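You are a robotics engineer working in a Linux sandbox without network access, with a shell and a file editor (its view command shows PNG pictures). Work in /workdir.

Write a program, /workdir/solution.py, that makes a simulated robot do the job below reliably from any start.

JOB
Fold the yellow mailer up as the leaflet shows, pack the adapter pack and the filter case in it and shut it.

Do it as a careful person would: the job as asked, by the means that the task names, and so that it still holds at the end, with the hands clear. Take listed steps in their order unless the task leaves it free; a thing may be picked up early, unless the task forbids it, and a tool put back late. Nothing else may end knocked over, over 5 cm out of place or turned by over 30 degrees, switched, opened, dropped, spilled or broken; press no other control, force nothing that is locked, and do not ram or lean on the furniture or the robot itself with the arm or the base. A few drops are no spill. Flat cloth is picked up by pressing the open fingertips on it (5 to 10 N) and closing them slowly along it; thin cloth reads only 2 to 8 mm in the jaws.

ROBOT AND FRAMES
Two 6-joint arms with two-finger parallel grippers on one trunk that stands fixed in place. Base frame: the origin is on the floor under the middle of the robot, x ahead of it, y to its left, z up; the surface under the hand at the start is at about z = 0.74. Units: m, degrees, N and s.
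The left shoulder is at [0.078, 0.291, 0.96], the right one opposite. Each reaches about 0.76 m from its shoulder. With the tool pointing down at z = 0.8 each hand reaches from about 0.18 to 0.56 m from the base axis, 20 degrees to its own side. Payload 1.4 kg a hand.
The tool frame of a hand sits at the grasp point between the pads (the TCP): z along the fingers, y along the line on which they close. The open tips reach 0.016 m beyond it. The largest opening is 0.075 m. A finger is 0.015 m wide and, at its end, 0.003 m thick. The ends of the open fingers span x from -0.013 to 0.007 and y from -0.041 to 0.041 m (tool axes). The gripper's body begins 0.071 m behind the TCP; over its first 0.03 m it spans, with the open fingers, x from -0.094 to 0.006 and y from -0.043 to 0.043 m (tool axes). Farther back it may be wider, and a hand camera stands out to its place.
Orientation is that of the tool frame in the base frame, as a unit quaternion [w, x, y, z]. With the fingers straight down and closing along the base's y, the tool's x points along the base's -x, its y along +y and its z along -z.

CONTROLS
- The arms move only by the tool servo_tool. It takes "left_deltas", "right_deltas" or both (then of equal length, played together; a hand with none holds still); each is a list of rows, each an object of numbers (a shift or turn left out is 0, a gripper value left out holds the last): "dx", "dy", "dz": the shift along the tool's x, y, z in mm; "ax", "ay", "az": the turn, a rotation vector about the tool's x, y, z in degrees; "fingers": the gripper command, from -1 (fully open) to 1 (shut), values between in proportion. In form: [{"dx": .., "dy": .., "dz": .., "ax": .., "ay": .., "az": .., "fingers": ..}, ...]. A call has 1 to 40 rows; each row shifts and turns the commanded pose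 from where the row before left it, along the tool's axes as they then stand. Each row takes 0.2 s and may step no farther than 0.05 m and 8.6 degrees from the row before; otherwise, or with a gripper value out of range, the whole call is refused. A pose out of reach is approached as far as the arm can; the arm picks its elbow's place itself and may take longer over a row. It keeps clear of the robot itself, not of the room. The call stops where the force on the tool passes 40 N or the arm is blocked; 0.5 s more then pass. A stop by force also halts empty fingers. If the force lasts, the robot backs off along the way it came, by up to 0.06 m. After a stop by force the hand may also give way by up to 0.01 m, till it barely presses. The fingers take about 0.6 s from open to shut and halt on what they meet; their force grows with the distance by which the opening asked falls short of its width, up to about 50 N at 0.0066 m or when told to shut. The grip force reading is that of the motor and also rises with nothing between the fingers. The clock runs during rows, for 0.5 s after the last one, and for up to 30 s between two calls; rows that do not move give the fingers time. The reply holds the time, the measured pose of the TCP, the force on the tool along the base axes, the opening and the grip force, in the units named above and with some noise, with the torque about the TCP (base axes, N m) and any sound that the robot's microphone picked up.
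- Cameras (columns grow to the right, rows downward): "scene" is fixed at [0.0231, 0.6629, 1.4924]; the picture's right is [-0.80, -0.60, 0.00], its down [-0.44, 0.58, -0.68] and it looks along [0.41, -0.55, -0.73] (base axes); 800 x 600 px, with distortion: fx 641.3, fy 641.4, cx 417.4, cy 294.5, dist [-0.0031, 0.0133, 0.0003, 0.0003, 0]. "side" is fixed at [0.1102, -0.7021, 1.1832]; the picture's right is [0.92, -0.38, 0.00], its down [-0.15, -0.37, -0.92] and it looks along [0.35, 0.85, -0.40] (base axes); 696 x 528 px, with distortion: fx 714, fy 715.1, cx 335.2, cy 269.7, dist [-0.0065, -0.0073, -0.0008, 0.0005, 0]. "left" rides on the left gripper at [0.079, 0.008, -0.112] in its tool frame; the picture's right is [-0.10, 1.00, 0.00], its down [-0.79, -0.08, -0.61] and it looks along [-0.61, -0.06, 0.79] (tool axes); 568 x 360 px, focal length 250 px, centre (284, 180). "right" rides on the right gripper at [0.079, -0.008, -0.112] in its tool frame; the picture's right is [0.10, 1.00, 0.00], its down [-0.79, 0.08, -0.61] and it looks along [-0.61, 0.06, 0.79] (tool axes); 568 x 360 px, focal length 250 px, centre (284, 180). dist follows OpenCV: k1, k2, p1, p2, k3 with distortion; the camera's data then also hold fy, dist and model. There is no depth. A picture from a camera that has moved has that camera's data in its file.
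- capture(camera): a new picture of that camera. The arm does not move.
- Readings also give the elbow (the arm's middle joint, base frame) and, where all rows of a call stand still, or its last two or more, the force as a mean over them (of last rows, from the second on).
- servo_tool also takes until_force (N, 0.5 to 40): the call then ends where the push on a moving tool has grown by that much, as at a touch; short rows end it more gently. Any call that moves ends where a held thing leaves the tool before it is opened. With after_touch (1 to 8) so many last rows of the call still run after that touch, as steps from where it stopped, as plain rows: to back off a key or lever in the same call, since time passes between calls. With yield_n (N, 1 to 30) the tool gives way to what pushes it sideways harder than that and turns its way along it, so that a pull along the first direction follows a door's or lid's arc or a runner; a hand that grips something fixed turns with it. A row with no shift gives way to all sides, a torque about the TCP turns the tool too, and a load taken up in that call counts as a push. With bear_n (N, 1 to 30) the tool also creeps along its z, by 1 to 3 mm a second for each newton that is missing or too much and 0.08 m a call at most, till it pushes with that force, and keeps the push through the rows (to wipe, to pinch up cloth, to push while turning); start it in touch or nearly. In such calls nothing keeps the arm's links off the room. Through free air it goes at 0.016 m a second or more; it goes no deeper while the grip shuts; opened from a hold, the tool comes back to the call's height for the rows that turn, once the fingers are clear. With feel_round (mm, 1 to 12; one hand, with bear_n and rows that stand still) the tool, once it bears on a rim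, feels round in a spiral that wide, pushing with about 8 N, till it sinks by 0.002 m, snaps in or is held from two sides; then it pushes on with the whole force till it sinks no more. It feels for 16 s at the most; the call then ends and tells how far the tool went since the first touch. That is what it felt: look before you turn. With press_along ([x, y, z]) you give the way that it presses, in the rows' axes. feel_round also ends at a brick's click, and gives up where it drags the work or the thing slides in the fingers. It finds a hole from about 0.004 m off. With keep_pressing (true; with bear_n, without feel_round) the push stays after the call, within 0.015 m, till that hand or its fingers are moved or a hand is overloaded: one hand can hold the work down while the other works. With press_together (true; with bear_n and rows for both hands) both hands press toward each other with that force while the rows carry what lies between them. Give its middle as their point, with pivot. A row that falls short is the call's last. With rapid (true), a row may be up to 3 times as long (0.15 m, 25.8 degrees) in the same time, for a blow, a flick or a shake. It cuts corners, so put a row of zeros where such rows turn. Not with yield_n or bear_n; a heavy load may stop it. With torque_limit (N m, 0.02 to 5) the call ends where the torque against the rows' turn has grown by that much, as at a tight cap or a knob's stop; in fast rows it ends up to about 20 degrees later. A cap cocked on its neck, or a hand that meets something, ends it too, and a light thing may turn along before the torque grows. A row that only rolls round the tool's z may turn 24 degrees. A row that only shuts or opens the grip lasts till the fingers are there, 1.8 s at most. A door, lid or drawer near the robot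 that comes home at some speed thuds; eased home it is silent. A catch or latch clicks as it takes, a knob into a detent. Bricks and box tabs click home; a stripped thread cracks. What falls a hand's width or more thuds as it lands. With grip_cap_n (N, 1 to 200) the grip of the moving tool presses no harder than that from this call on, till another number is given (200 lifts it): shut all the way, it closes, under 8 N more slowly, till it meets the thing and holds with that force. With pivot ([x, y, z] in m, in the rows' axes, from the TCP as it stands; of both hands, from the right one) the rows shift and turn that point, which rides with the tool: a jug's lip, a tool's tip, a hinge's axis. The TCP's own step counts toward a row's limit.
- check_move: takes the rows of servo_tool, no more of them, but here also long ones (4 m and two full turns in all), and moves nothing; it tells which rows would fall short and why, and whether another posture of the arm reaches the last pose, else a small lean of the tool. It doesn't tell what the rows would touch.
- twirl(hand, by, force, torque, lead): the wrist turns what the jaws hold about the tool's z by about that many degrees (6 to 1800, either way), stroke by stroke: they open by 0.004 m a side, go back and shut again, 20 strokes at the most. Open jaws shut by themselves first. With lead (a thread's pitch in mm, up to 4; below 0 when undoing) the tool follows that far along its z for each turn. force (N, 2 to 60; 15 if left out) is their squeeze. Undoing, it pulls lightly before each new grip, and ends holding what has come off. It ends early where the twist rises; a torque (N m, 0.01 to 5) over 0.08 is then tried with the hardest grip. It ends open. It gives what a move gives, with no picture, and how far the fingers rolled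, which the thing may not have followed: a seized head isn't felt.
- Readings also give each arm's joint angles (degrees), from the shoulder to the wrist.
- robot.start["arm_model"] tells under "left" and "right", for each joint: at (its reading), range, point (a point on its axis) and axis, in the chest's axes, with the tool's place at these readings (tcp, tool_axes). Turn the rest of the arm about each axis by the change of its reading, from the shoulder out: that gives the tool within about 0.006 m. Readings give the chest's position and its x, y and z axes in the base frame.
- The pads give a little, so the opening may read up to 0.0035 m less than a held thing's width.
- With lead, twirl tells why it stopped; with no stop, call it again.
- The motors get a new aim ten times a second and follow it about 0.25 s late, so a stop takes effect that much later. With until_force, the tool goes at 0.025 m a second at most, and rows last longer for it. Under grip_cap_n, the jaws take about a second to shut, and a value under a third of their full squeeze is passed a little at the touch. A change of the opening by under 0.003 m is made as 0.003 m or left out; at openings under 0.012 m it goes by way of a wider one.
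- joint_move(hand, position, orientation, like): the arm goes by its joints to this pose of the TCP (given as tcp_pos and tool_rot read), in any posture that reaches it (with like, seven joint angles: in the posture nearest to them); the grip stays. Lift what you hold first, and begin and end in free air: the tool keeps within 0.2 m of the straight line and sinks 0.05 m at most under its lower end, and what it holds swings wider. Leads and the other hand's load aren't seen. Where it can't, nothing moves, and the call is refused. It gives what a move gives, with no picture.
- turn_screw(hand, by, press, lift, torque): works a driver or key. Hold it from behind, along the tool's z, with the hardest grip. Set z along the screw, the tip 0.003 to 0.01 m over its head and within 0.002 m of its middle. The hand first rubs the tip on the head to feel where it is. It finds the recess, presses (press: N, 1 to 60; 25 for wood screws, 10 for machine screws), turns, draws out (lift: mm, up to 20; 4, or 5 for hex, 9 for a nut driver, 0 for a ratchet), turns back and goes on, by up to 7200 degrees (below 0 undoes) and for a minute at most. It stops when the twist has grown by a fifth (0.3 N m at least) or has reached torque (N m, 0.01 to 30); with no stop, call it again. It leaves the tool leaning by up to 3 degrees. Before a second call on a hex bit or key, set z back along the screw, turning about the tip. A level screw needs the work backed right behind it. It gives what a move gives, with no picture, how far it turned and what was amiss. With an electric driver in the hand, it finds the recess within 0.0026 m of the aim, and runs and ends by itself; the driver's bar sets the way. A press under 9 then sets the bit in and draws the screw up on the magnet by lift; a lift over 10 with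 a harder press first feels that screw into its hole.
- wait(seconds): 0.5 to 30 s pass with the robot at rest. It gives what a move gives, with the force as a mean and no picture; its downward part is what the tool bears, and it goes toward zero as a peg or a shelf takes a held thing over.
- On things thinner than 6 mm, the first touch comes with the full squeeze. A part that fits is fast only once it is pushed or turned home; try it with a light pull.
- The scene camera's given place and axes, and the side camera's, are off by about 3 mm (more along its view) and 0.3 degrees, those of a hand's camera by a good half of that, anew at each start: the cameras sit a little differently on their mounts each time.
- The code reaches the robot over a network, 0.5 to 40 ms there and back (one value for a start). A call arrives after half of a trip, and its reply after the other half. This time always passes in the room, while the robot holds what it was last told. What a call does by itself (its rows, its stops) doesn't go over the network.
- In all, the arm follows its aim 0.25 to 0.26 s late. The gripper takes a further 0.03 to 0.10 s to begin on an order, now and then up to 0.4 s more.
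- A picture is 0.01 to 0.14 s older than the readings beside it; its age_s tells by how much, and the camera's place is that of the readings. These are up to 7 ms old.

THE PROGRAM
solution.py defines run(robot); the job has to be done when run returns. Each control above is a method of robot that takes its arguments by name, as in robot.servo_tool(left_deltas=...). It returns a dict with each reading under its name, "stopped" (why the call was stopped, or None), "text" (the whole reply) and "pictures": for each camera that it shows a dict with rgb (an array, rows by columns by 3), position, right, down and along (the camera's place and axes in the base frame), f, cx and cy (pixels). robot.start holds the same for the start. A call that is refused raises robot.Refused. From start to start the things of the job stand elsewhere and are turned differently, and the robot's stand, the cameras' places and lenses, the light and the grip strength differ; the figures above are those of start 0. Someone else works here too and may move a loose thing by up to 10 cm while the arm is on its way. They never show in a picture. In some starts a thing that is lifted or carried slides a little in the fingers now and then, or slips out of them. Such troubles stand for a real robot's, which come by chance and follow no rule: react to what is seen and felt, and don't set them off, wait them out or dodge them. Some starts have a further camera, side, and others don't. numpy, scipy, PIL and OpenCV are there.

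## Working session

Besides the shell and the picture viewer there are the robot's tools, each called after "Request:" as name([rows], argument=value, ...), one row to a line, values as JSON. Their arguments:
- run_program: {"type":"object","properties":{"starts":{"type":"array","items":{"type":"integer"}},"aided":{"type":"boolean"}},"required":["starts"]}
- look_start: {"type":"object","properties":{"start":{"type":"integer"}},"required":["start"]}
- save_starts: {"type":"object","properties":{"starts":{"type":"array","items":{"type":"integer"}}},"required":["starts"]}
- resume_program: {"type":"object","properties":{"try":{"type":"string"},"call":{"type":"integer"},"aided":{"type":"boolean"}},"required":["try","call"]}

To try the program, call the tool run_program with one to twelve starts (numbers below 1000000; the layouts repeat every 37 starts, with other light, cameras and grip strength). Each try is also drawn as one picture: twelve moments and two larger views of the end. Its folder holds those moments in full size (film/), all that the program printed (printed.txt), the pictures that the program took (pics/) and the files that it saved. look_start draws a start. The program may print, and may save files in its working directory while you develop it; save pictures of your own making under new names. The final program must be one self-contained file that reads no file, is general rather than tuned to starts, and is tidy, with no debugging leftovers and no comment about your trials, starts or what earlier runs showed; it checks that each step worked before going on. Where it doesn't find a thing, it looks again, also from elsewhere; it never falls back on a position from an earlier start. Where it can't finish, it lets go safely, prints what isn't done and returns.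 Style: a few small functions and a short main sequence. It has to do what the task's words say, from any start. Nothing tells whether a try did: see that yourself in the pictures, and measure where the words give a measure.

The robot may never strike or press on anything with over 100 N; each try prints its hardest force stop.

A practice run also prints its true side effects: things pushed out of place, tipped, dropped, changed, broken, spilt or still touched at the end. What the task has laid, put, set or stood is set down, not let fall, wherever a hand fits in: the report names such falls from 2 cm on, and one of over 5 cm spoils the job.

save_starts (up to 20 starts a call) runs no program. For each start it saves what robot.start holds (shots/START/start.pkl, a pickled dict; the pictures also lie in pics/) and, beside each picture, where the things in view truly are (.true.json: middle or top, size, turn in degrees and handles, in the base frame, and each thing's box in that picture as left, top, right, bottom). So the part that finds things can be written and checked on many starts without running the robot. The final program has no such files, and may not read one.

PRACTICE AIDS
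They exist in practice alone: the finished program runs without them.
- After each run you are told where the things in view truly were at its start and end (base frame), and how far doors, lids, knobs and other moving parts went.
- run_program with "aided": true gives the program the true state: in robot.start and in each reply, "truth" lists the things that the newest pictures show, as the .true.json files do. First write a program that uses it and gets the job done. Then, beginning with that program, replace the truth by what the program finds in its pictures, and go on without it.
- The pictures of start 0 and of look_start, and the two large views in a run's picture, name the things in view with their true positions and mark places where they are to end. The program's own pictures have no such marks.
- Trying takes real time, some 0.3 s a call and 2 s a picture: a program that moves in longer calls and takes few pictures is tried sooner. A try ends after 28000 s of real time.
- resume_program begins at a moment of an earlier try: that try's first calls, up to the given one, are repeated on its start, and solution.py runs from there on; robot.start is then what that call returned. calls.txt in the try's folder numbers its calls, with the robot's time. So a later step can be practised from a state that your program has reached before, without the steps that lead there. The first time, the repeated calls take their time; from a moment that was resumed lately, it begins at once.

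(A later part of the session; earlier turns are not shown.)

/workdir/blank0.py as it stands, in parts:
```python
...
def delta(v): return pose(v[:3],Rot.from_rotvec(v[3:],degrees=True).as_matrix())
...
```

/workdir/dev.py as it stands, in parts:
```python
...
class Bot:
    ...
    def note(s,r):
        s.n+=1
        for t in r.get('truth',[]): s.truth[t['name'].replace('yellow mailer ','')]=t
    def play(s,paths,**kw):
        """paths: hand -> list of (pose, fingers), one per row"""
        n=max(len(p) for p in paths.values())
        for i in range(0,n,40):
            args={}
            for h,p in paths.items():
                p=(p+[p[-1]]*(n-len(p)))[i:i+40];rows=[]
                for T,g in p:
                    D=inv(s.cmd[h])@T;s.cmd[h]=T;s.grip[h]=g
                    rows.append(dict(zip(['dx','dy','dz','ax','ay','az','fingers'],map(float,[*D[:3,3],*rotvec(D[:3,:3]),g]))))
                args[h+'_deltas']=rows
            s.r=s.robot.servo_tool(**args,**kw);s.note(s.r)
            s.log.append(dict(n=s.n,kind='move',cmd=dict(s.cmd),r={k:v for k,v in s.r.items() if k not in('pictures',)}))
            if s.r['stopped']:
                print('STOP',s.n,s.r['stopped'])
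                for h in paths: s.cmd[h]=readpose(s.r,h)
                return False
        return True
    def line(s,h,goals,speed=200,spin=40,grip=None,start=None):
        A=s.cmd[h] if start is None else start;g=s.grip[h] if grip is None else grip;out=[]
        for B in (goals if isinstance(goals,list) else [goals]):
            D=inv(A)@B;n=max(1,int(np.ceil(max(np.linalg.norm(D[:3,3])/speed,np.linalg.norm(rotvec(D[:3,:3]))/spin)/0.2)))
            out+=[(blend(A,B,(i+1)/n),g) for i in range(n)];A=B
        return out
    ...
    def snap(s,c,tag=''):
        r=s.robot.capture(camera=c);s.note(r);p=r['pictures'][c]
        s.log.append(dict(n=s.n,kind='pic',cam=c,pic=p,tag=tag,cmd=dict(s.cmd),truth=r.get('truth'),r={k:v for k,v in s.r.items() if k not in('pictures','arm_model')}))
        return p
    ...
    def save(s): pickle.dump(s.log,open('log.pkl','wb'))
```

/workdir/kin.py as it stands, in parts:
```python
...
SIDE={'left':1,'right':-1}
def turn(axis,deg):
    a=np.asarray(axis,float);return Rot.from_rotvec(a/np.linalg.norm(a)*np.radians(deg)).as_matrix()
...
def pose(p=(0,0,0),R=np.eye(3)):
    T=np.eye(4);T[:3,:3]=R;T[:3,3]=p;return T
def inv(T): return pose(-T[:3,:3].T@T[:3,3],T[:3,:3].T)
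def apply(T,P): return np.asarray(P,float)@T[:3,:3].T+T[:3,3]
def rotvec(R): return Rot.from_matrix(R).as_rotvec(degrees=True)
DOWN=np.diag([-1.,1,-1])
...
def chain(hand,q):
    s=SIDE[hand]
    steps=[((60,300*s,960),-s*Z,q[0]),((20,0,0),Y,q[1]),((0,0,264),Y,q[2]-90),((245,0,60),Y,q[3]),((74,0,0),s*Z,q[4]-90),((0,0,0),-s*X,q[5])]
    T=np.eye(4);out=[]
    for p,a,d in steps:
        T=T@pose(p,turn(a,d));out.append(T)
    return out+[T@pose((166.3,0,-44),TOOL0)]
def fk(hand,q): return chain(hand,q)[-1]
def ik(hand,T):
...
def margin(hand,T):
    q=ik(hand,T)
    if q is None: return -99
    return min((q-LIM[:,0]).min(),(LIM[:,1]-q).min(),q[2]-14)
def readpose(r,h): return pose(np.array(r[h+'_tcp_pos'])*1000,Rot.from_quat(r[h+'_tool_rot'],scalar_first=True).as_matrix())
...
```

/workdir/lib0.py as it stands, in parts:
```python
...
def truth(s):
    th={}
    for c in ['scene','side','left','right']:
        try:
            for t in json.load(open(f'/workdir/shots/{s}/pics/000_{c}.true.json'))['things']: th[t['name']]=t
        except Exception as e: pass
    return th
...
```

View /workdir/v/a.png

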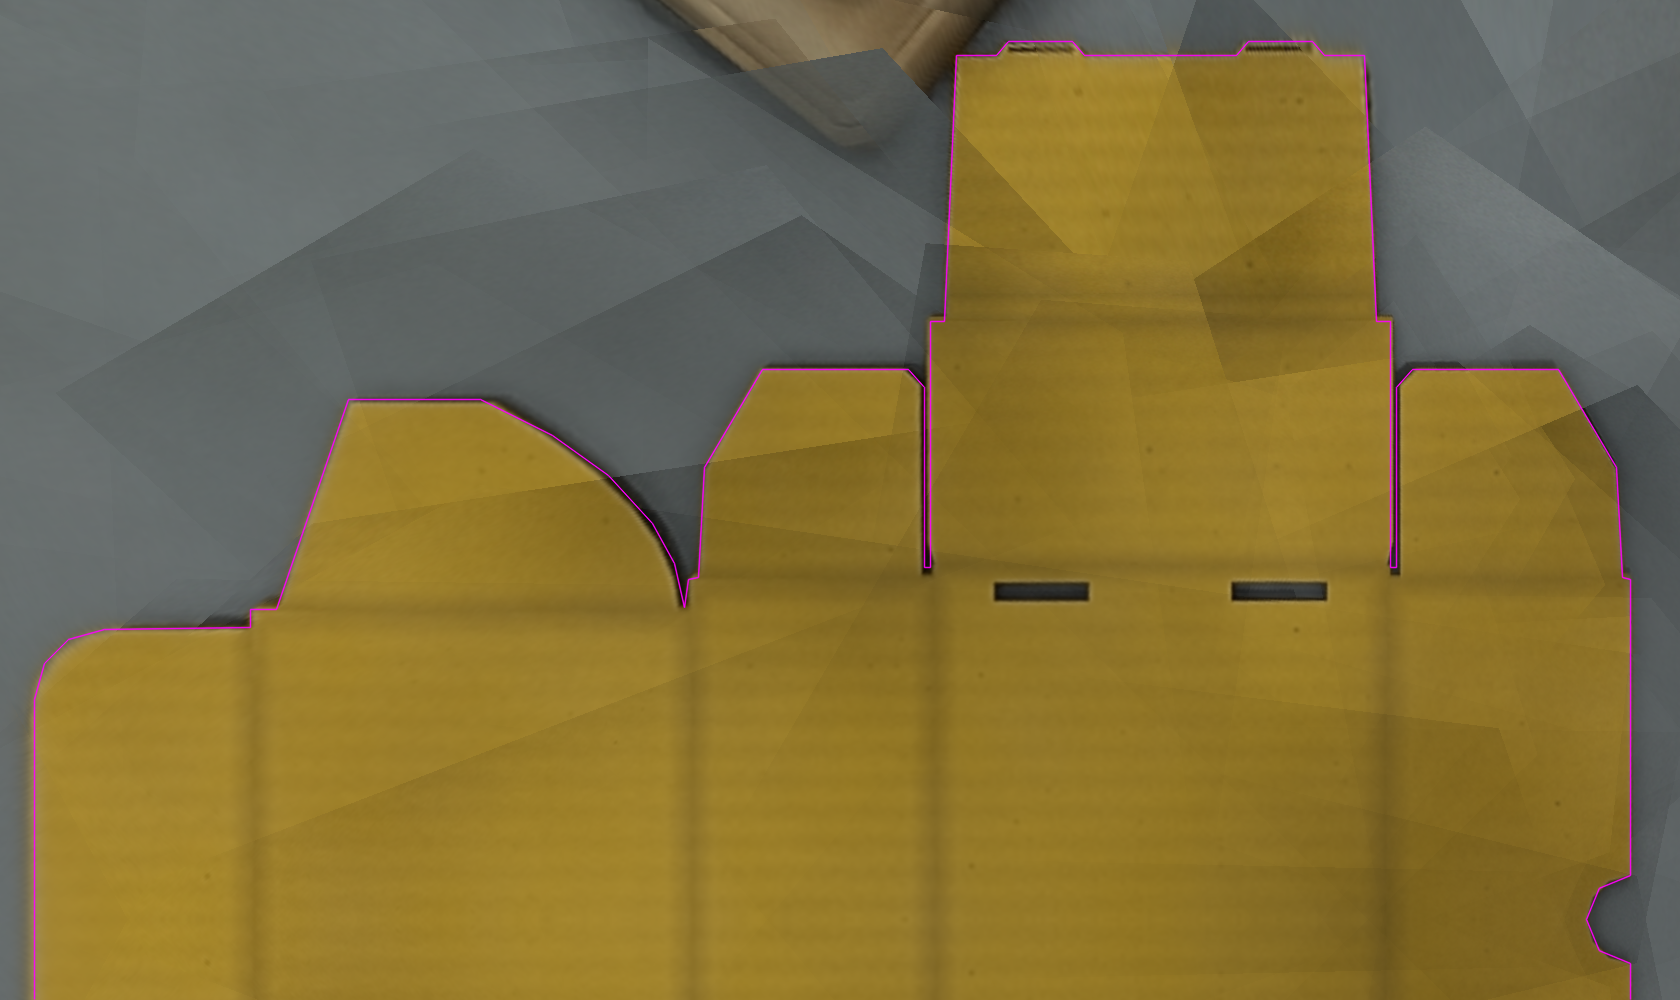

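```bash
cd /workdir; cat > cal2.py <<'E'
import pickle,sys
from blank0 import *
np.set_printoptions(precision=2,suppress=True,linewidth=200)
out=pickle.load(open('cal1.pkl','rb'))
def grav(h,q):
    ch=chain(h,q);s=SIDE[h]
    ax=[-s*Z,Y,Y,Y,s*Z,-s*X]
    com=[(0.12,(0,0,0)),(1.24,(0,0,130)),(0.85,(120,0,54)),(0.46,(55,0,55)),(0.35,(35,0,0)),(0.55,(70,0,0))]
    t=np.zeros(6)
    for j in range(6):
        for k in range(j,6):
            t[j]+=np.cross(apply(ch[k],com[k][1])-ch[j][:3,3],[0,0,-9.81*com[k][0]])@(ch[j][:3,:3]@ax[j])/1000
    return t
for h in SIDE:
    D=[o for o in out if o[0]==h];G=[grav(h,o[1]) for o in D]
    def res(v,names):
        p=dict(zip(names,v.reshape(-1,6)));z=np.zeros(6);r=[]
        B=pose((60,300*SIDE[h],900));B=B@delta(p.get('base',z))@inv(B);E0=delta(p.get('tool',z))
        for o,g in zip(D,G):
            q=o[1]
            dq=p.get('off',z)+p.get('sag',z)*g/[1,10,5,1,1,1]+p.get('lash',z)*np.tanh(g/0.05)+p.get('gain',z)*(q-[35,30,90,40,90,0])/100+p.get('dir',z)*np.clip((o[8]-q)/.2,-1,1)
            E=inv(B@fk(h,q+dq)@E0)@o[3]
            r+=[*E[:3,3],*rotvec(E[:3,:3])*3]
        return np.r_[r,v/30]
    for names in [['off'],['tool'],['off','tool'],['base','tool'],['off','tool','base'],['off','tool','sag'],['off','tool','gain'],['off','tool','base','sag'],['off','tool','base','gain'],['off','tool','base','dir'],['off','tool','base','sag','gain']]:
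        r=least_squares(res,np.zeros(6*len(names)),args=(names,));e=r.fun[:len(D)*6].reshape(-1,6)
        print(h[0],'rms',e.std(0),dict(zip(names,r.x.reshape(-1,6).round(1).tolist())))
E
python3 cal2.py
```

```text
l rms [2.98 2.72 1.8  1.05 1.13 0.56] {'off': [0.9, -1.9, 3.0, -4.3, 0.5, 1.7]}
l rms [5.53 2.8  2.91 6.97 3.05 3.99] {'tool': [-1.0, -3.8, -1.8, 0.1, -1.6, -0.6]}
l rms [2.8  2.44 1.51 1.32 1.21 0.69] {'off': [0.9, -1.3, 3.0, -4.6, 0.4, 1.1], 'tool': [-1.0, -0.6, -3.4, -0.2, -0.2, -0.6]}
l rms [2.32 3.   3.67 1.97 1.85 1.57] {'base': [-5.2, -6.0, -20.4, -1.0, -2.4, 0.2], 'tool': [-2.0, -1.1, -5.1, 0.1, -0.4, -0.9]}
l rms [0.61 0.44 0.54 0.19 0.22 0.32] {'off': [0.0, -0.0, 0.0, -3.4, -0.0, 0.7], 'tool': [-0.6, -0.3, 1.8, -0.1, 0.0, -0.5], 'base': [-14.0, 2.3, 1.5, 0.4, -0.2, -0.0]}
l rms [1.63 1.49 1.15 1.4  1.52 0.68] {'off': [1.0, -2.8, 2.6, -4.2, 0.5, 1.1], 'tool': [-1.1, -0.5, -2.4, -0.1, -0.1, -0.7], 'sag': [0.0, 1.3, 0.8, -0.9, 1.7, 0.0]}
l rms [1.18 1.35 1.13 1.02 1.31 0.95] {'off': [0.9, -2.3, 3.9, -4.7, 0.5, 1.1], 'tool': [-0.9, -0.5, -0.2, -0.1, 0.1, -0.7], 'gain': [1.5, 0.6, -1.5, -0.6, -0.8, -0.0]}
l rms [0.56 0.47 0.47 0.17 0.19 0.3 ] {'off': [-0.0, -0.5, -0.2, -3.3, -0.0, 0.7], 'tool': [-0.6, -0.3, 1.9, -0.1, 0.0, -0.5], 'base': [-13.8, 1.8, 0.1, 0.3, -0.3, 0.0], 'sag': [0.0, 0.5, 0.2, 0.4, 0.3, 0.0]}
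l rms [0.58 0.44 0.46 0.21 0.22 0.29] {'off': [-0.0, -0.3, 0.3, -3.2, -0.0, 0.7], 'tool': [-0.7, -0.3, 1.4, -0.0, 0.0, -0.5], 'base': [-13.0, 1.3, -0.5, 0.3, -0.3, -0.0], 'gain': [0.1, 0.2, -0.4, -0.6, -0.2, -0.0]}
l rms [0.5  0.39 0.52 0.19 0.22 0.29] {'off': [-0.0, -0.0, 0.0, -3.4, -0.0, 0.7], 'tool': [-0.9, -0.3, 2.0, -0.1, 0.0, -0.4], 'base': [-14.3, 2.2, 1.6, 0.4, -0.2, 0.0], 'dir': [-0.1, -0.0, 0.0, 0.0, -0.0, -0.1]}
l rms [0.56 0.47 0.44 0.19 0.21 0.28] {'off': [-0.0, -0.8, -0.0, -3.2, 0.0, 0.7], 'tool': [-0.6, -0.3, 1.5, -0.0, 0.0, -0.4], 'base': [-13.4, 1.4, -0.7, 0.3, -0.3, 0.0], 'sag': [0.0, 0.7, 0.2, 0.2, -0.7, -0.0], 'gain': [0.0, -0.3, -0.3, -0.5, -0.8, -0.0]}
r rms [1.17 0.77 1.02 0.38 0.51 0.3 ] {'off': [-0.3, 0.8, -0.4, 0.5, -0.4, -1.5]}
r rms [1.93 1.94 2.   1.75 0.95 1.23] {'tool': [1.3, 0.2, 3.2, -0.4, 0.5, -1.3]}
r rms [0.98 0.68 0.7  0.37 0.38 0.31] {'off': [-0.5, 0.7, -0.5, 0.6, -0.3, -0.4], 'tool': [-0.5, 1.3, 0.6, -0.1, 0.1, -1.4]}
r rms [0.9  0.79 0.99 0.53 0.77 0.48] {'base': [0.9, -1.3, 3.5, -0.6, 0.6, -0.1], 'tool': [-0.2, 1.2, 1.5, -0.2, 0.0, -1.5]}
r rms [0.46 0.42 0.29 0.24 0.25 0.32] {'off': [-0.1, 0.3, 0.3, 0.4, -0.7, -0.3], 'tool': [-0.4, 0.9, -0.7, -0.1, 0.0, -1.0], 'base': [4.0, 0.1, -1.3, -0.4, -0.5, -0.1]}
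r rms [0.83 0.64 0.71 0.33 0.42 0.3 ] {'off': [-0.5, 0.6, -0.8, 0.3, -0.3, -0.5], 'tool': [-0.4, 1.2, 0.9, -0.1, 0.1, -1.3], 'sag': [-0.0, 0.2, 0.3, 0.6, -0.1, 0.0]}
r rms [0.83 0.63 0.68 0.34 0.37 0.33] {'off': [-0.4, 0.8, -0.6, 0.7, -0.3, -0.4], 'tool': [-0.3, 1.2, 0.6, -0.1, 0.1, -1.3], 'gain': [-0.2, 0.5, 0.4, -0.1, 0.0, -0.0]}
r rms [0.41 0.41 0.27 0.24 0.19 0.25] {'off': [-0.1, 0.4, 0.1, 0.4, -0.7, -0.3], 'tool': [-0.5, 0.9, -0.4, -0.1, -0.0, -1.0], 'base': [5.0, 0.7, -2.7, 0.1, -0.9, -0.1], 'sag': [0.0, 0.4, 0.2, 0.3, 1.0, 0.0]}
r rms [0.43 0.4  0.26 0.24 0.22 0.22] {'off': [-0.1, 0.4, 0.5, 0.5, -0.7, -0.3], 'tool': [-0.4, 0.9, -0.4, -0.1, 0.0, -1.0], 'base': [5.2, 0.8, -2.6, -0.1, -0.8, -0.1], 'gain': [0.2, 0.3, -0.2, -0.4, -0.6, -0.1]}
r rms [0.44 0.38 0.3  0.23 0.24 0.31] {'off': [-0.1, 0.4, 0.3, 0.4, -0.7, -0.3], 'tool': [-0.4, 0.9, -0.7, -0.1, 0.0, -1.0], 'base': [4.0, 0.0, -1.2, -0.4, -0.5, -0.1], 'dir': [0.0, -0.0, 0.0, 0.0, -0.1, 0.0]}
r rms [0.41 0.39 0.27 0.24 0.18 0.22] {'off': [-0.1, -0.3, -0.1, 0.8, -0.7, -0.3], 'tool': [-0.4, 0.9, -0.2, -0.1, 0.0, -1.0], 'base': [5.0, 0.6, -3.2, -0.0, -0.9, -0.1], 'sag': [0.0, 0.9, 0.4, -0.0, 1.0, -0.0], 'gain': [0.1, -0.4, 0.1, -0.4, 0.1, -0.1]}
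```

```bash
cd /workdir; cat >> kin.py <<'E'
def delta(v): return pose(v[:3],Rot.from_rotvec(v[3:],degrees=True).as_matrix())
class Cal:
    def __init__(s,h,v=np.zeros(18)):
        s.h=h;s.v=np.array(v);O=pose((60,300*SIDE[h],900));s.B=O@delta(s.v[6:12])@inv(O);s.dq=s.v[:6];s.E=delta(s.v[12:18])
    def true(s,T): return s.B@fk(s.h,ik(s.h,T)+s.dq)
    def cmd(s,T):
        q=ik(s.h,inv(s.B)@T)
        if q is None: raise ValueError(f'{s.h} out of reach {T[:3,3]}')
        return fk(s.h,q-s.dq)
def aim(tip,yaw,lx=0,ly=0,point=(-3,0,16)):
    """lx, ly: degrees by which the fingers point towards +x, +y"""
    R=Rot.from_rotvec([ly,-lx,0],degrees=True).as_matrix()@turn(Z,yaw)@DOWN
    return pose(np.asarray(tip,float)-R@point,R)
E
cat > cal4.py <<'E'
import pickle
from blank0 import *
out=pickle.load(open('cal1.pkl','rb'));V={}
for h in SIDE:
    D=[o for o in out if o[0]==h]
    def res(v):
        c=Cal(h,v);r=[]
        for o in D:
            E=inv(c.B@fk(h,o[1]+c.dq)@c.E)@o[3];r+=[*E[:3,3]/.5,*rotvec(E[:3,:3])/.1]
        return np.r_[r,v/[1,1,1,3,3,3,15,15,15,1,1,1,1.5,1.5,1.5,.2,.2,.2]]
    r=least_squares(res,np.zeros(18));V[h]=r.x;print(h,r.x.round(2),r.fun[:120].reshape(-1,6).std(0))
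pickle.dump(V,open('cal34.pkl','wb'))
E
python3 cal4.py
cat >> dev.py <<'E'
class CalBot(Bot):
    """works with true poses given in the mailer's frame (z=0 on the table)"""
    def setup(s,V,M):
        s.cal={h:Cal(h,V[h]) for h in SIDE};s.M=M
    def at(s,h): return inv(s.M)@s.cal[h].true(s.cmd[h])
    def real(s,h): return inv(s.M)@s.cal[h].true(readpose(s.r,h))
    def path(s,h,goals,speed=200,spin=38,grip=None,start=None):
        p=s.line(h,goals,speed,spin,grip,s.at(h) if start is None else start)
        p=[(s.cal[h].cmd(s.M@T),g) for T,g in p]
        m=min(margin(h,T) for T,g in p)
        if m<2: print('MARGIN',h,m,ik(h,p[-1][0]))
        return p
    def go(s,h,goals,speed=200,spin=38,grip=None,**kw): return s.play({h:s.path(h,goals,speed,spin,grip)},**kw)
    def both(s,L,R,speed=200,spin=38,gl=None,gr=None,**kw): return s.play({'left':s.path('left',L,speed,spin,gl),'right':s.path('right',R,speed,spin,gr)},**kw)
    def show(s,h,tag='',point=(-3,0,16)):
        p=apply(s.real(h),point);c=apply(s.at(h),point)
        print(s.n,tag,h[0],'tip',p,'off',p-c,'F',s.r[h+'_wrist_force'],'w',s.r[h+'_gripper_width'])
    def refresh(s):
        m=s.truth['yellow mailer'];s.M=pose((m['centre'][0]*1000,m['centre'][1]*1000,740),turn(Z,m['yaw']+90))
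    def ang(s,*keys):
        d={''.join(w[0] for w in k.split()):t['now'] for k,t in s.truth.items() if 'now' in t};m=s.truth['yellow mailer']
        return ' '.join(f'{k}={d.get(k)}' for k in keys)+f" M{m['centre']} {m['yaw']}"
def bot34(robot):
    b=CalBot(robot);b.setup(pickle.load(open('/workdir/cal34.pkl','rb')),pose((370.8,17,740),turn(Z,3.2)));return b
E
cat > solution.py <<'E'
import sys;sys.path.insert(0,'/workdir')
from dev import *
def run(robot):
    b=bot34(robot);b.snap('scene')
    Rr=lambda z:aim((35,-65,z),70,-5,25)
    L=lambda x,z,lean=15:aim((x,45,z),-90,lean,-5)
    b.both([L(-135,120),L(-135,20)],[Rr(120),Rr(20)],gl=1,gr=1)
    b.both(L(-135,-1),Rr(-2),speed=30);b.show('left');b.show('right')
    for x in [-124,-121,-118]:
        b.go('left',L(x,0),speed=20);b.show('left',x)
    b.snap('left');b.snap('scene')
    for a in [5,10,20,30,45,60]:
        r=58.5;b.go('left',L(-56.5-3-r*np.cos(np.radians(a)),r*np.sin(np.radians(a))),speed=20);b.show('left',a);print(b.ang('fw','lfe','rfe'))
    b.snap('left');b.snap('scene')
    for x,z in [(-75,45),(-60,42),(-45,40),(-30,33),(-20,22)]:
        b.go('left',L(x,z),speed=40);b.show('left');print('in',b.ang('fw','lfe','rfe'))
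        b.go('left',L(-125,42),speed=80);print('out',b.ang('fw','lfe','rfe'))
    b.r=robot.wait(seconds=5);b.note(b.r);print('5s',b.ang('fw'))
    b.snap('scene');b.save()
E
```

```text
left [ 1.000e-02 -2.000e-02  3.000e-02 -3.370e+00  1.000e-02  1.140e+00
 -1.402e+01  2.200e+00  1.430e+00  4.200e-01 -1.900e-01 -1.000e-02
 -5.600e-01  0.000e+00  1.760e+00 -4.000e-02  4.000e-02 -1.000e-02] [1.21682468 0.88967801 1.08284322 0.64770477 0.71894024 1.05265477]
right [-0.1   0.35  0.26  0.37 -0.65 -1.33  3.78  0.19 -1.14 -0.35 -0.43 -0.1
 -0.39  1.72 -0.62 -0.12  0.04 -0.03] [0.96090662 0.82420567 0.60112551 0.80709436 0.78856196 1.00314032]
```

Request:
run_program(starts=[34], aided=true)

```text
start 34: the program ran to its end; ended at 40 s after 28 calls; force stops 0; side effects: none; picture: runs/006_start34/film.png
truly, at the start (base frame, m): yellow mailer middle [0.371, 0.017, 0.741], turned -87.0 degrees; adapter pack middle [0.537, -0.299, 0.753], turned -126.0 degrees; yellow mailer inside top [0.375, 0.017, 0.743], turned -87.0 degrees; filter case middle [0.463, -0.247, 0.752], turned -126.0 degrees; yellow mailer front wall middle [0.284, 0.012, 0.741], turned to 0.0 degrees (shut 90.0, open 0.0); yellow mailer left front ear middle [0.279, 0.122, 0.741], turned to -0.0 degrees (shut 90.0, open 0.0); yellow mailer left outer wall middle [0.364, 0.136, 0.741], turned to -0.0 degrees (shut 90.0, open 0.0); yellow mailer right front ear middle [0.291, -0.097, 0.741], turned to -0.0 degrees (shut 90.0, open 0.0); yellow mailer left wall top middle [0.362, 0.17, 0.741], turned to 0.0 degrees (shut 90.0, open 0.0); yellow mailer left inner wall middle [0.36, 0.203, 0.741], turned to 0.0 degrees (shut 90.0, open 0.0); yellow mailer right outer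 wall middle [0.377, -0.102, 0.741], turned to -0.0 degrees (shut 90.0, open 0.0); yellow mailer back wall middle [0.458, 0.022, 0.741], turned to -0.0 degrees (shut 90.0, open 0.0); yellow mailer left back ear middle [0.45, 0.132, 0.741], turned to 0.0 degrees (shut 90.0, open 0.0); yellow mailer right wall top middle [0.379, -0.135, 0.741], turned to 0.0 degrees (shut 90.0, open 0.0); yellow mailer right back ear middle [0.462, -0.088, 0.741], turned to 0.0 degrees (shut 90.0, open 0.0); yellow mailer right inner wall middle [0.381, -0.169, 0.741], turned to 0.0 degrees (shut 90.0, open 0.0)
truly, at the end (base frame, m): yellow mailer middle [0.371, 0.017, 0.741], turned -87.0 degrees; adapter pack middle [0.537, -0.299, 0.753], turned -126.0 degrees; yellow mailer inside top [0.375, 0.017, 0.743], turned -87.0 degrees; filter case middle [0.463, -0.247, 0.752], turned -126.0 degrees; yellow mailer front wall middle [0.284, 0.012, 0.741], turned to 0.0 degrees (shut 90.0, open 0.0); yellow mailer right outer wall middle [0.377, -0.102, 0.741], turned to -0.0 degrees (shut 90.0, open 0.0); yellow mailer left front ear middle [0.279, 0.122, 0.741], turned to -0.0 degrees (shut 90.0, open 0.0); yellow mailer right back ear middle [0.462, -0.088, 0.741], turned to 0.0 degrees (shut 90.0, open 0.0); yellow mailer right wall top middle [0.379, -0.135, 0.741], turned to 0.0 degrees (shut 90.0, open 0.0); yellow mailer back wall middle [0.458, 0.022, 0.741], turned to -0.0 degrees (shut 90.0, open 0.0); yellow mailer right inner wall middle [0.381, -0.169, 0.741], turned to 0.0 degrees (shut 90.0, open 0.0); yellow mailer right front ear middle [0.291, -0.097, 0.741], turned to -0.0 degrees (shut 90.0, open 0.0); yellow mailer left outer wall middle [0.364, 0.136, 0.741],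 turned to -0.0 degrees (shut 90.0, open 0.0); yellow mailer right lid wing middle [0.549, -0.073, 0.741], turned to 0.0 degrees (shut 90.0, open 0.0); yellow mailer lid middle [0.543, 0.027, 0.741], turned to -0.0 degrees (shut 90.0, open 0.0); yellow mailer left wall top middle [0.362, 0.17, 0.741], turned to 0.0 degrees (shut 90.0, open 0.0)
truly, parts that move: yellow mailer front wall turns from 90 (shut) to 0 (open) degrees: 0 at the start, 0 to 0 on the way, 0 at the end; yellow mailer left front ear turns from 90 (shut) to 0 (open) degrees: -0 at the start, -0 to -0 on the way, -0 at the end; yellow mailer left outer wall turns from 90 (shut) to 0 (open) degrees: -0 at the start, -0 to -0 on the way, -0 at the end; yellow mailer right front ear turns from 90 (shut) to 0 (open) degrees: -0 at the start, -0 to -0 on the way, -0 at the end; yellow mailer left wall top turns from 90 (shut) to 0 (open) degrees: 0 at the start, 0 to 0 on the way, 0 at the end; yellow mailer left inner wall turns from 90 (shut) to 0 (open) degrees: 0 at the start, 0 to 0 on the way, 0 at the end; yellow mailer right outer wall turns from 90 (shut) to 0 (open) degrees: -0 at the start, -0 to -0 on the way, -0 at the end; yellow mailer back wall turns from 90 (shut) to 0 (open) degrees: -0 at the start, -0 to -0 on the way, -0 at the end
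3  l tip [-135.1   43.4   46.2] off [-0.1 -1.6 47.2] F [-0.2, -0.6, 1.2] w 0.0
3  r tip [ 35.1 -65.2  98.3] off [  0.1  -0.2 100.3] F [0.5, 0.1, 0.9] w 0.0
4 -124 l tip [-124.9   43.9   46.1] off [-0.9 -1.1 46.1] F [-1.1, 2.3, 0.0] w 0.0
5 -121 l tip [-122.3   44.4   46.7] off [-1.3 -0.6 46.7] F [-1.2, 2.0, 1.0] w 0.0
6 -118 l tip [-118.    45.1   46.4] off [-0.   0.1 46.4] F [-1.2, 1.4, 0.2] w 0.0
9 5 l tip [-117.1   45.2   51. ] off [ 0.7  0.2 45.9] F [0.1, -0.5, -2.2] w 0.0
fw=0.0 lfe=-0.0 rfe=-0.0 M[0.371, 0.017, 0.741] -87.0
10 10 l tip [-116.5   45.4   55.4] off [ 0.6  0.4 45.2] F [-0.7, 0.1, -2.5] w 0.0
fw=0.0 lfe=-0.0 rfe=-0.0 M[0.371, 0.017, 0.741] -87.0
11 20 l tip [-113.4   45.6   65.5] off [ 1.1  0.6 45.5] F [0.3, -0.5, -1.8] w 0.0
fw=0.0 lfe=-0.0 rfe=-0.0 M[0.371, 0.017, 0.741] -87.0
12 30 l tip [-110.1   45.6   74.8] off [ 0.1  0.6 45.5] F [0.3, -0.6, -1.2] w 0.0
fw=0.0 lfe=-0.0 rfe=-0.0 M[0.371, 0.017, 0.741] -87.0
13 45 l tip [-99.7  44.6  87.4] off [ 1.2 -0.4 46. ] F [-1.1, 0.7, -1.5] w 0.0
fw=0.0 lfe=-0.0 rfe=-0.0 M[0.371, 0.017, 0.741] -87.0
14 60 l tip [-88.   43.9  97.4] off [ 0.7 -1.1 46.7] F [-2.1, 1.4, -1.1] w 0.0
fw=0.0 lfe=-0.0 rfe=-0.0 M[0.371, 0.017, 0.741] -87.0
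17  l tip [-74.2  44.9  91.7] off [ 0.8 -0.1 46.7] F [0.6, -2.7, -0.4] w 0.0
in fw=0.0 lfe=-0.0 rfe=-0.0 M[0.371, 0.017, 0.741] -87.0
out fw=0.0 lfe=-0.0 rfe=-0.0 M[0.371, 0.017, 0.741] -87.0
19  l tip [-60.3  46.6  88.5] off [-0.3  1.6 46.5] F [-1.7, 2.8, 0.4] w 0.0
in fw=0.0 lfe=-0.0 rfe=-0.0 M[0.371, 0.017, 0.741] -87.0
out fw=0.0 lfe=-0.0 rfe=-0.0 M[0.371, 0.017, 0.741] -87.0
21  l tip [-45.4  46.2  85.4] off [-0.4  1.2 45.4] F [-1.9, 2.5, 0.4] w 0.0
in fw=0.0 lfe=-0.0 rfe=-0.0 M[0.371, 0.017, 0.741] -87.0
out fw=0.0 lfe=-0.0 rfe=-0.0 M[0.371, 0.017, 0.741] -87.0
23  l tip [-30.6  47.3  79.7] off [-0.6  2.3 46.7] F [-2.0, 0.7, 0.8] w 0.0
in fw=0.0 lfe=-0.0 rfe=-0.0 M[0.371, 0.017, 0.741] -87.0
out fw=0.0 lfe=-0.0 rfe=-0.0 M[0.371, 0.017, 0.741] -87.0
25  l tip [-19.9  47.3  68.3] off [ 0.1  2.3 46.3] F [-2.5, 1.9, 1.1] w 0.0
in fw=0.0 lfe=-0.0 rfe=-0.0 M[0.371, 0.017, 0.741] -87.0
out fw=0.0 lfe=-0.0 rfe=-0.0 M[0.371, 0.017, 0.741] -87.0
5s fw=0.0 M[0.371, 0.017, 0.741] -87.0
```

```bash
cd /workdir; head -8 runs/006_start34/printed.txt; python3 -c "
import pickle
l=pickle.load(open('runs/006_start34/log.pkl','rb'));print(l[1]['r']['text'][:600]); print(len(l[1]['r']['text']))"
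```

```text
3  l tip [-135.1   43.4   46.2] off [-0.1 -1.6 47.2] F [-0.2, -0.6, 1.2] w 0.0
3  r tip [ 35.1 -65.2  98.3] off [  0.1  -0.2 100.3] F [0.5, 0.1, 0.9] w 0.0
4 -124 l tip [-124.9   43.9   46.1] off [-0.9 -1.1 46.1] F [-1.1, 2.3, 0.0] w 0.0
5 -121 l tip [-122.3   44.4   46.7] off [-1.3 -0.6 46.7] F [-1.2, 2.0, 1.0] w 0.0
6 -118 l tip [-118.    45.1   46.4] off [-0.   0.1 46.4] F [-1.2, 1.4, 0.2] w 0.0
9 5 l tip [-117.1   45.2   51. ] off [ 0.7  0.2 45.9] F [0.1, -0.5, -2.2] w 0.0
fw=0.0 lfe=-0.0 rfe=-0.0 M[0.371, 0.017, 0.741] -87.0
10 10 l tip [-116.5   45.4   55.4] off [ 0.6  0.4 45.2] F [-0.7, 0.1, -2.5] w 0.0
clock: 3.4
left_tcp_pos: [0.2365, 0.0664, 0.8236]
left_tool_rot: [0.094, 0.689, 0.715, 0.072]
left_wrist_force: [0.1, 0.1, 0.7]
left_torque: [0.01, 0.02, 0.02]
left_gripper_width: 0.0
left_gripper_force: 38.5
left_joint angles: [63.0, 16.7, 0.0, 124.3, 31.4, 101.3, -25.6]
left_elbow: [0.103, 0.2149, 1.213]
left hand out of reach, approached as far as the arm can: row 14 (row 14: the arm would meet the robot's body; short by 0.012 m and 0.0 degrees)
right_tcp_pos: [0.4098, -0.054, 0.8739]
right_tool_rot: [0.087, -0.574, 0.788, 0.204]
right_wrist_force: [-6.6, -3.9, -0.3]
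right_torque: [0.02, -0
993
```

View /workdir/runs/006_start34/film.png

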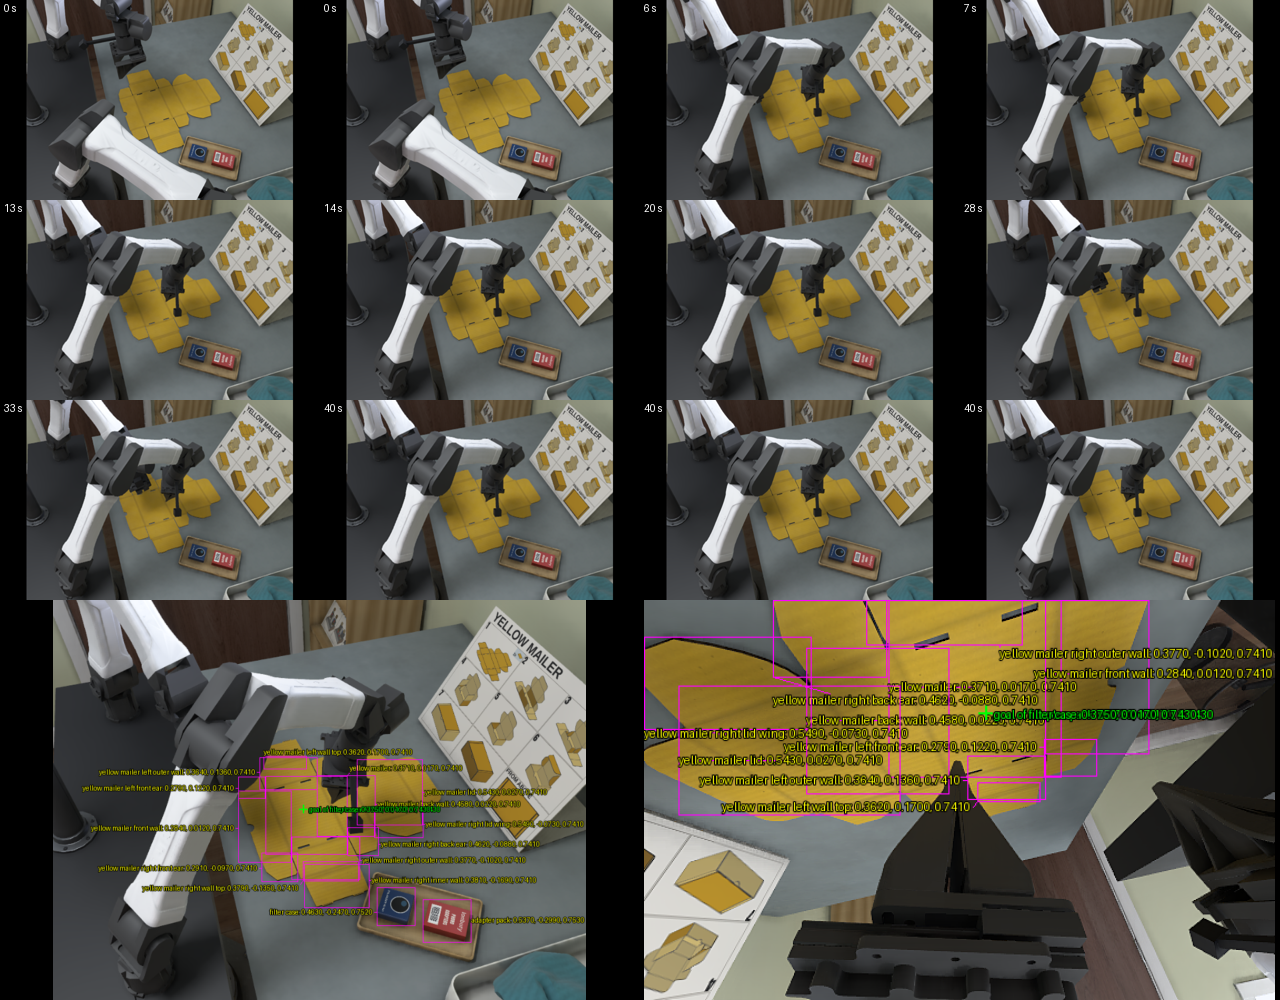

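```bash
cd /workdir; python3 - <<'E'
s=open('dev.py').read()
s=s.replace("""            if s.r['stopped']:
                print('STOP',s.n,s.r['stopped'])
""","""            short=[k+': '+str(v) for k,v in s.r.items() if 'out of reach' in k]
            if s.r['stopped'] or short:
                print('STOP',s.n,s.r['stopped'],short)
""")
s=s.replace("""    def line(s,""","""    def check(s,**paths):
        args={}
        for h,p in paths.items():
            A=s.cmd[h];rows=[]
            for T in p:
                D=inv(A)@T;A=T;rows.append(dict(zip(['dx','dy','dz','ax','ay','az'],map(float,[*D[:3,3],*rotvec(D[:3,:3])]))))
            args[h+'_deltas']=rows
        r=s.robot.check_move(**args);s.n+=1;return r['text']
    def line(s,""",1)
open('dev.py','w').write(s)
E
cat > solution.py <<'E'
import sys;sys.path.insert(0,'/workdir')
from dev import *
import re
def run(robot):
    b=Bot(robot)
    b.both(aim((380,100,860),-30),aim((350,-350,900),0),gl=1,gr=1)
    out=[]
    for yaw,lx,ly,z,y in [(-90,0,0,742,60),(-90,15,0,742,60),(-90,30,0,742,60),(-90,45,0,742,60),(-90,60,0,742,60),(-90,0,0,800,60),(-90,30,0,800,60),(-90,60,0,800,60),(-90,0,0,860,60),(0,0,0,742,60),(0,0,0,780,60),(0,0,0,720,60),(0,30,0,742,60),(0,45,0,742,60),(-90,0,-45,742,60),(-90,20,-45,742,60),(-90,0,-45,742,0),(-90,0,0,742,-40)]:
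        P=[aim((x,y,z),yaw,lx,ly) for x in np.arange(400,100,-8.)]
        t=b.check(left=P);m=re.search(r'row (\d+)',t)
        if m:
            k=int(m.group(1))-1;print(yaw,lx,ly,z,y,'x',400-8*k,'q',ik('left',P[k]).round(),re.search(r'\(row.*?;',t).group(0) if re.search(r'\(row.*?;',t) else t[:200]);out.append(('body',P[k],t))
        if len(out)==1: print(t[:900])
    for (yl,ll,yr,lr) in [(-90,0,90,0),(-90,30,90,30),(-90,45,90,45),(0,0,0,0),(0,20,0,20),(0,40,0,40),(-45,20,45,20)]:
        ys=np.arange(150,-5,-4.)
        L=[aim((380,y,760),yl,0,-ll) for y in ys];R=[aim((380,-y,760),yr,0,lr) for y in ys]
        t=b.check(left=L,right=R);m=re.search(r'row (\d+)',t)
        print(yl,ll,yr,lr,ys[int(m.group(1))-1] if m else None,t[:230])
    pickle.dump(out,open('body.pkl','wb'))
E
```

```text
(no output)
```

Request:
run_program(starts=[34])

```text
start 34: the program ran to its end; ended at 2 s after 26 calls; force stops 0; side effects: none; picture: runs/007_start34/film.png
truly, at the start (base frame, m): yellow mailer middle [0.371, 0.017, 0.741], turned -87.0 degrees; adapter pack middle [0.537, -0.299, 0.753], turned -126.0 degrees; yellow mailer inside top [0.375, 0.017, 0.743], turned -87.0 degrees; filter case middle [0.463, -0.247, 0.752], turned -126.0 degrees; yellow mailer front wall middle [0.284, 0.012, 0.741], turned to 0.0 degrees (shut 90.0, open 0.0); yellow mailer left front ear middle [0.279, 0.122, 0.741], turned to -0.0 degrees (shut 90.0, open 0.0); yellow mailer left outer wall middle [0.364, 0.136, 0.741], turned to -0.0 degrees (shut 90.0, open 0.0); yellow mailer right front ear middle [0.291, -0.097, 0.741], turned to -0.0 degrees (shut 90.0, open 0.0); yellow mailer left wall top middle [0.362, 0.17, 0.741], turned to 0.0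 degrees (shut 90.0, open 0.0); yellow mailer left inner wall middle [0.36, 0.203, 0.741], turned to 0.0 degrees (shut 90.0, open 0.0); yellow mailer right outer wall middle [0.377, -0.102, 0.741], turned to -0.0 degrees (shut 90.0, open 0.0); yellow mailer back wall middle [0.458, 0.022, 0.741], turned to -0.0 degrees (shut 90.0, open 0.0); yellow mailer left back ear middle [0.45, 0.132, 0.741], turned to 0.0 degrees (shut 90.0, open 0.0); yellow mailer right wall top middle [0.379, -0.135, 0.741], turned to 0.0 degrees (shut 90.0, open 0.0); yellow mailer right back ear middle [0.462, -0.088, 0.741], turned to 0.0 degrees (shut 90.0, open 0.0); yellow mailer right inner wall middle [0.381, -0.169, 0.741], turned to 0.0 degrees (shut 90.0, open 0.0)
truly, at the end (base frame, m): yellow mailer middle [0.371, 0.017, 0.741], turned -87.0 degrees; adapter pack middle [0.537, -0.299, 0.753], turned -126.0 degrees; yellow mailer inside top [0.375, 0.017, 0.743], turned -87.0 degrees; filter case middle [0.463, -0.247, 0.752], turned -126.0 degrees; yellow mailer left outer wall middle [0.364, 0.136, 0.741], turned to -0.0 degrees (shut 90.0, open 0.0); yellow mailer left wall top middle [0.362, 0.17, 0.741], turned to 0.0 degrees (shut 90.0, open 0.0); yellow mailer left back ear middle [0.45, 0.132, 0.741], turned to 0.0 degrees (shut 90.0, open 0.0); yellow mailer left front ear middle [0.279, 0.122, 0.741], turned to -0.0 degrees (shut 90.0, open 0.0); yellow mailer left inner wall middle [0.36, 0.203, 0.741], turned to 0.0 degrees (shut 90.0, open 0.0); yellow mailer back wall middle [0.458, 0.022, 0.741], turned to -0.0 degrees (shut 90.0, open 0.0); yellow mailer front wall middle [0.284, 0.012, 0.741], turned to 0.0 degrees (shut 90.0, open 0.0); yellow mailer left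 lid wing middle [0.538, 0.126, 0.741], turned to 0.0 degrees (shut 90.0, open 0.0); yellow mailer lid middle [0.543, 0.027, 0.741], turned to -0.0 degrees (shut 90.0, open 0.0); yellow mailer right outer wall middle [0.377, -0.102, 0.741], turned to -0.0 degrees (shut 90.0, open 0.0); yellow mailer right back ear middle [0.462, -0.088, 0.741], turned to 0.0 degrees (shut 90.0, open 0.0); goods tray middle [0.5, -0.273, 0.746], turned -126.0 degrees
truly, parts that move: yellow mailer front wall turns from 90 (shut) to 0 (open) degrees: 0 at the start, 0 to 0 on the way, 0 at the end; yellow mailer left front ear turns from 90 (shut) to 0 (open) degrees: -0 at the start, -0 to -0 on the way, -0 at the end; yellow mailer left outer wall turns from 90 (shut) to 0 (open) degrees: -0 at the start, -0 to -0 on the way, -0 at the end; yellow mailer right front ear turns from 90 (shut) to 0 (open) degrees: -0 at the start, -0 to -0 on the way, -0 at the end; yellow mailer left wall top turns from 90 (shut) to 0 (open) degrees: 0 at the start, 0 to 0 on the way, 0 at the end; yellow mailer left inner wall turns from 90 (shut) to 0 (open) degrees: 0 at the start, 0 to 0 on the way, 0 at the end; yellow mailer right outer wall turns from 90 (shut) to 0 (open) degrees: -0 at the start, -0 to -0 on the way, -0 at the end; yellow mailer back wall turns from 90 (shut) to 0 (open) degrees: -0 at the start, -0 to -0 on the way, -0 at the end
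-90 0 0 742 60 x 200 q [ 64.  29. 124.  27.  90. -26.] (row 26: the arm would meet the robot's body;
left hand would fall short: row 26, 27, 28, 29, 30, 31, 32, 33, 34, 35, 36, 37, 38 (row 26: the arm would meet the robot's body; short by 0.007 m and 0.0 degrees; no clear posture reaches the last pose from here)
-90 15 0 742 60 x 224 q [ 67.  28. 128.  17. 104. -23.] (row 23: the arm would meet the robot's body;
-90 30 0 742 60 x 256 q [ 70.  30. 132.   6. 118. -23.] (row 19: the arm would meet the robot's body;
-90 45 0 742 60 x 312 q [ 66.  37. 133. -12. 130. -32.] (row 12: the arm would meet the robot's body;
-90 60 0 742 60 x 376 q [ 61.  48. 132. -41. 139. -48.] (row 4: the arm would meet the robot's body;
-90 0 0 800 60 x 176 q [ 68.  19. 123.  39.  90. -22.] (row 29: the arm would meet the robot's body;
-90 30 0 800 60 x 240 q [ 72.  19. 130.  21. 118. -20.] (row 21: the arm would meet the robot's body;
-90 60 0 800 60 x 312 q [ 71.  31. 138. -18. 145. -34.] (row 12: the arm would meet the robot's body;
0 0 0 742 60 x 168 q [ 58.  25. 132.  23.  90.  58.] (row 30: the arm would meet the robot's body;
0 0 0 780 60 x 168 q [ 58.  18. 130.  32.  90.  58.] (row 30: the arm would meet the robot's body;
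0 0 0 720 60 x 264 q [ 44.  38. 116.  26.  90.  44.] (row 18: the arm would meet the robot's body;
0 30 0 742 60 x 320 q [ 50.  27. 131.   2. 112.  45.] (row 11: the arm would meet the robot's body;
0 45 0 742 60 x 312 q [ 58.  28. 141. -17. 127.  48.] (row 12: the arm would meet the robot's body;
-90 0 -45 742 60 x 200 q [ 45.  20. 163. -39.  60. -35.] (row 26: the arm would meet the robot's body;
-90 20 -45 742 60 x 240 q [ 50.  29. 169. -66.  78. -34.] (row 21: the arm would meet the robot's body;
-90 0 -45 742 0 x 200 q [ 55.  25. 154. -38.  66. -26.] (row 26: the arm would meet the robot's body;
-90 0 0 742 -40 x 200 q [ 70.  44.  96.  39.  90. -20.] (row 26: the arm would meet the robot's body;
-90 0 90 0 None every row is in reach
-90 30 90 30 18.0 right hand would fall short: row 34 (row 34: the arm would meet the other arm; short by 0.005 m and 0.0 degrees; no clear posture reaches the last pose from here; it does with the tool turned by [0.0, -13.0, -7.0] degrees about th
-90 45 90 45 None every row is in reach
0 0 0 0 None every row is in reach
0 20 0 20 None every row is in reach
0 40 0 40 None every row is in reach
-45 20 45 20 None every row is in reach
```

```bash
cd /workdir; cat runs/007*/printed.txt | cut -c1-700 | head -24
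```

```text
-90 0 0 742 60 x 200 q [ 64.  29. 124.  27.  90. -26.] (row 26: the arm would meet the robot's body;
left hand would fall short: row 26, 27, 28, 29, 30, 31, 32, 33, 34, 35, 36, 37, 38 (row 26: the arm would meet the robot's body; short by 0.007 m and 0.0 degrees; no clear posture reaches the last pose from here)
-90 15 0 742 60 x 224 q [ 67.  28. 128.  17. 104. -23.] (row 23: the arm would meet the robot's body;
-90 30 0 742 60 x 256 q [ 70.  30. 132.   6. 118. -23.] (row 19: the arm would meet the robot's body;
-90 45 0 742 60 x 312 q [ 66.  37. 133. -12. 130. -32.] (row 12: the arm would meet the robot's body;
-90 60 0 742 60 x 376 q [ 61.  48. 132. -41. 139. -48.] (row 4: the arm would meet the robot's body;
-90 0 0 800 60 x 176 q [ 68.  19. 123.  39.  90. -22.] (row 29: the arm would meet the robot's body;
-90 30 0 800 60 x 240 q [ 72.  19. 130.  21. 118. -20.] (row 21: the arm would meet the robot's body;
-90 60 0 800 60 x 312 q [ 71.  31. 138. -18. 145. -34.] (row 12: the arm would meet the robot's body;
0 0 0 742 60 x 168 q [ 58.  25. 132.  23.  90.  58.] (row 30: the arm would meet the robot's body;
0 0 0 780 60 x 168 q [ 58.  18. 130.  32.  90.  58.] (row 30: the arm would meet the robot's body;
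0 0 0 720 60 x 264 q [ 44.  38. 116.  26.  90.  44.] (row 18: the arm would meet the robot's body;
0 30 0 742 60 x 320 q [ 50.  27. 131.   2. 112.  45.] (row 11: the arm would meet the robot's body;
0 45 0 742 60 x 312 q [ 58.  28. 141. -17. 127.  48.] (row 12: the arm would meet the robot's body;
-90 0 -45 742 60 x 200 q [ 45.  20. 163. -39.  60. -35.] (row 26: the arm would meet the robot's body;
-90 20 -45 742 60 x 240 q [ 50.  29. 169. -66.  78. -34.] (row 21: the arm would meet the robot's body;
-90 0 -45 742 0 x 200 q [ 55.  25. 154. -38.  66. -26.] (row 26: the arm would meet the robot's body;
-90 0 0 742 -40 x 200 q [ 70.  44.  96.  39.  90. -20.] (row 26: the arm would meet the robot's body;
-90 0 90 0 None every row is in reach
-90 30 90 30 18.0 right hand would fall short: row 34 (row 34: the arm would meet the other arm; short by 0.005 m and 0.0 degrees; no clear posture reaches the last pose from here; it does with the tool turned by [0.0, -13.0, -7.0] degrees about th
-90 45 90 45 None every row is in reach
0 0 0 0 None every row is in reach
0 20 0 20 None every row is in reach
0 40 0 40 None every row is in reach
```

```bash
cd /workdir; cat > solution.py <<'E'
import sys;sys.path.insert(0,'/workdir')
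from dev import *
def run(robot):
    b=bot34(robot);b.snap('scene')
    Rr=lambda z:aim((35,-65,z),70,-5,25)
    L=lambda x,z,lean=6:aim((x,45,z),-90,lean,-5)
    b.both([L(-100,120),L(-127,20)],[Rr(120),Rr(20)],gl=1,gr=1)
    b.both(L(-127,-1),Rr(-2),speed=30);b.show('left');b.show('right')
    for x in [-124,-121,-118]:
        b.go('left',L(x,0),speed=20);b.show('left',x)
    b.snap('left');b.snap('scene')
    for a in [5,10,20,30,45,60]:
        r=58.5;b.go('left',L(-56.5-3-r*np.cos(np.radians(a)),r*np.sin(np.radians(a))),speed=20);b.show('left',a);print(b.ang('fw','lfe','rfe'))
    b.snap('left');b.snap('scene')
    for x,z in [(-75,45),(-60,42),(-45,40),(-30,33),(-20,22)]:
        b.go('left',L(x,z),speed=40);b.show('left');print('in',b.ang('fw','lfe','rfe'))
        b.go('left',L(-122,42),speed=80);print('out',b.ang('fw','lfe','rfe'))
    b.r=robot.wait(seconds=5);b.note(b.r);print('5s',b.ang('fw'))
    b.snap('scene');b.save()
E
```

```text
(no output)
```

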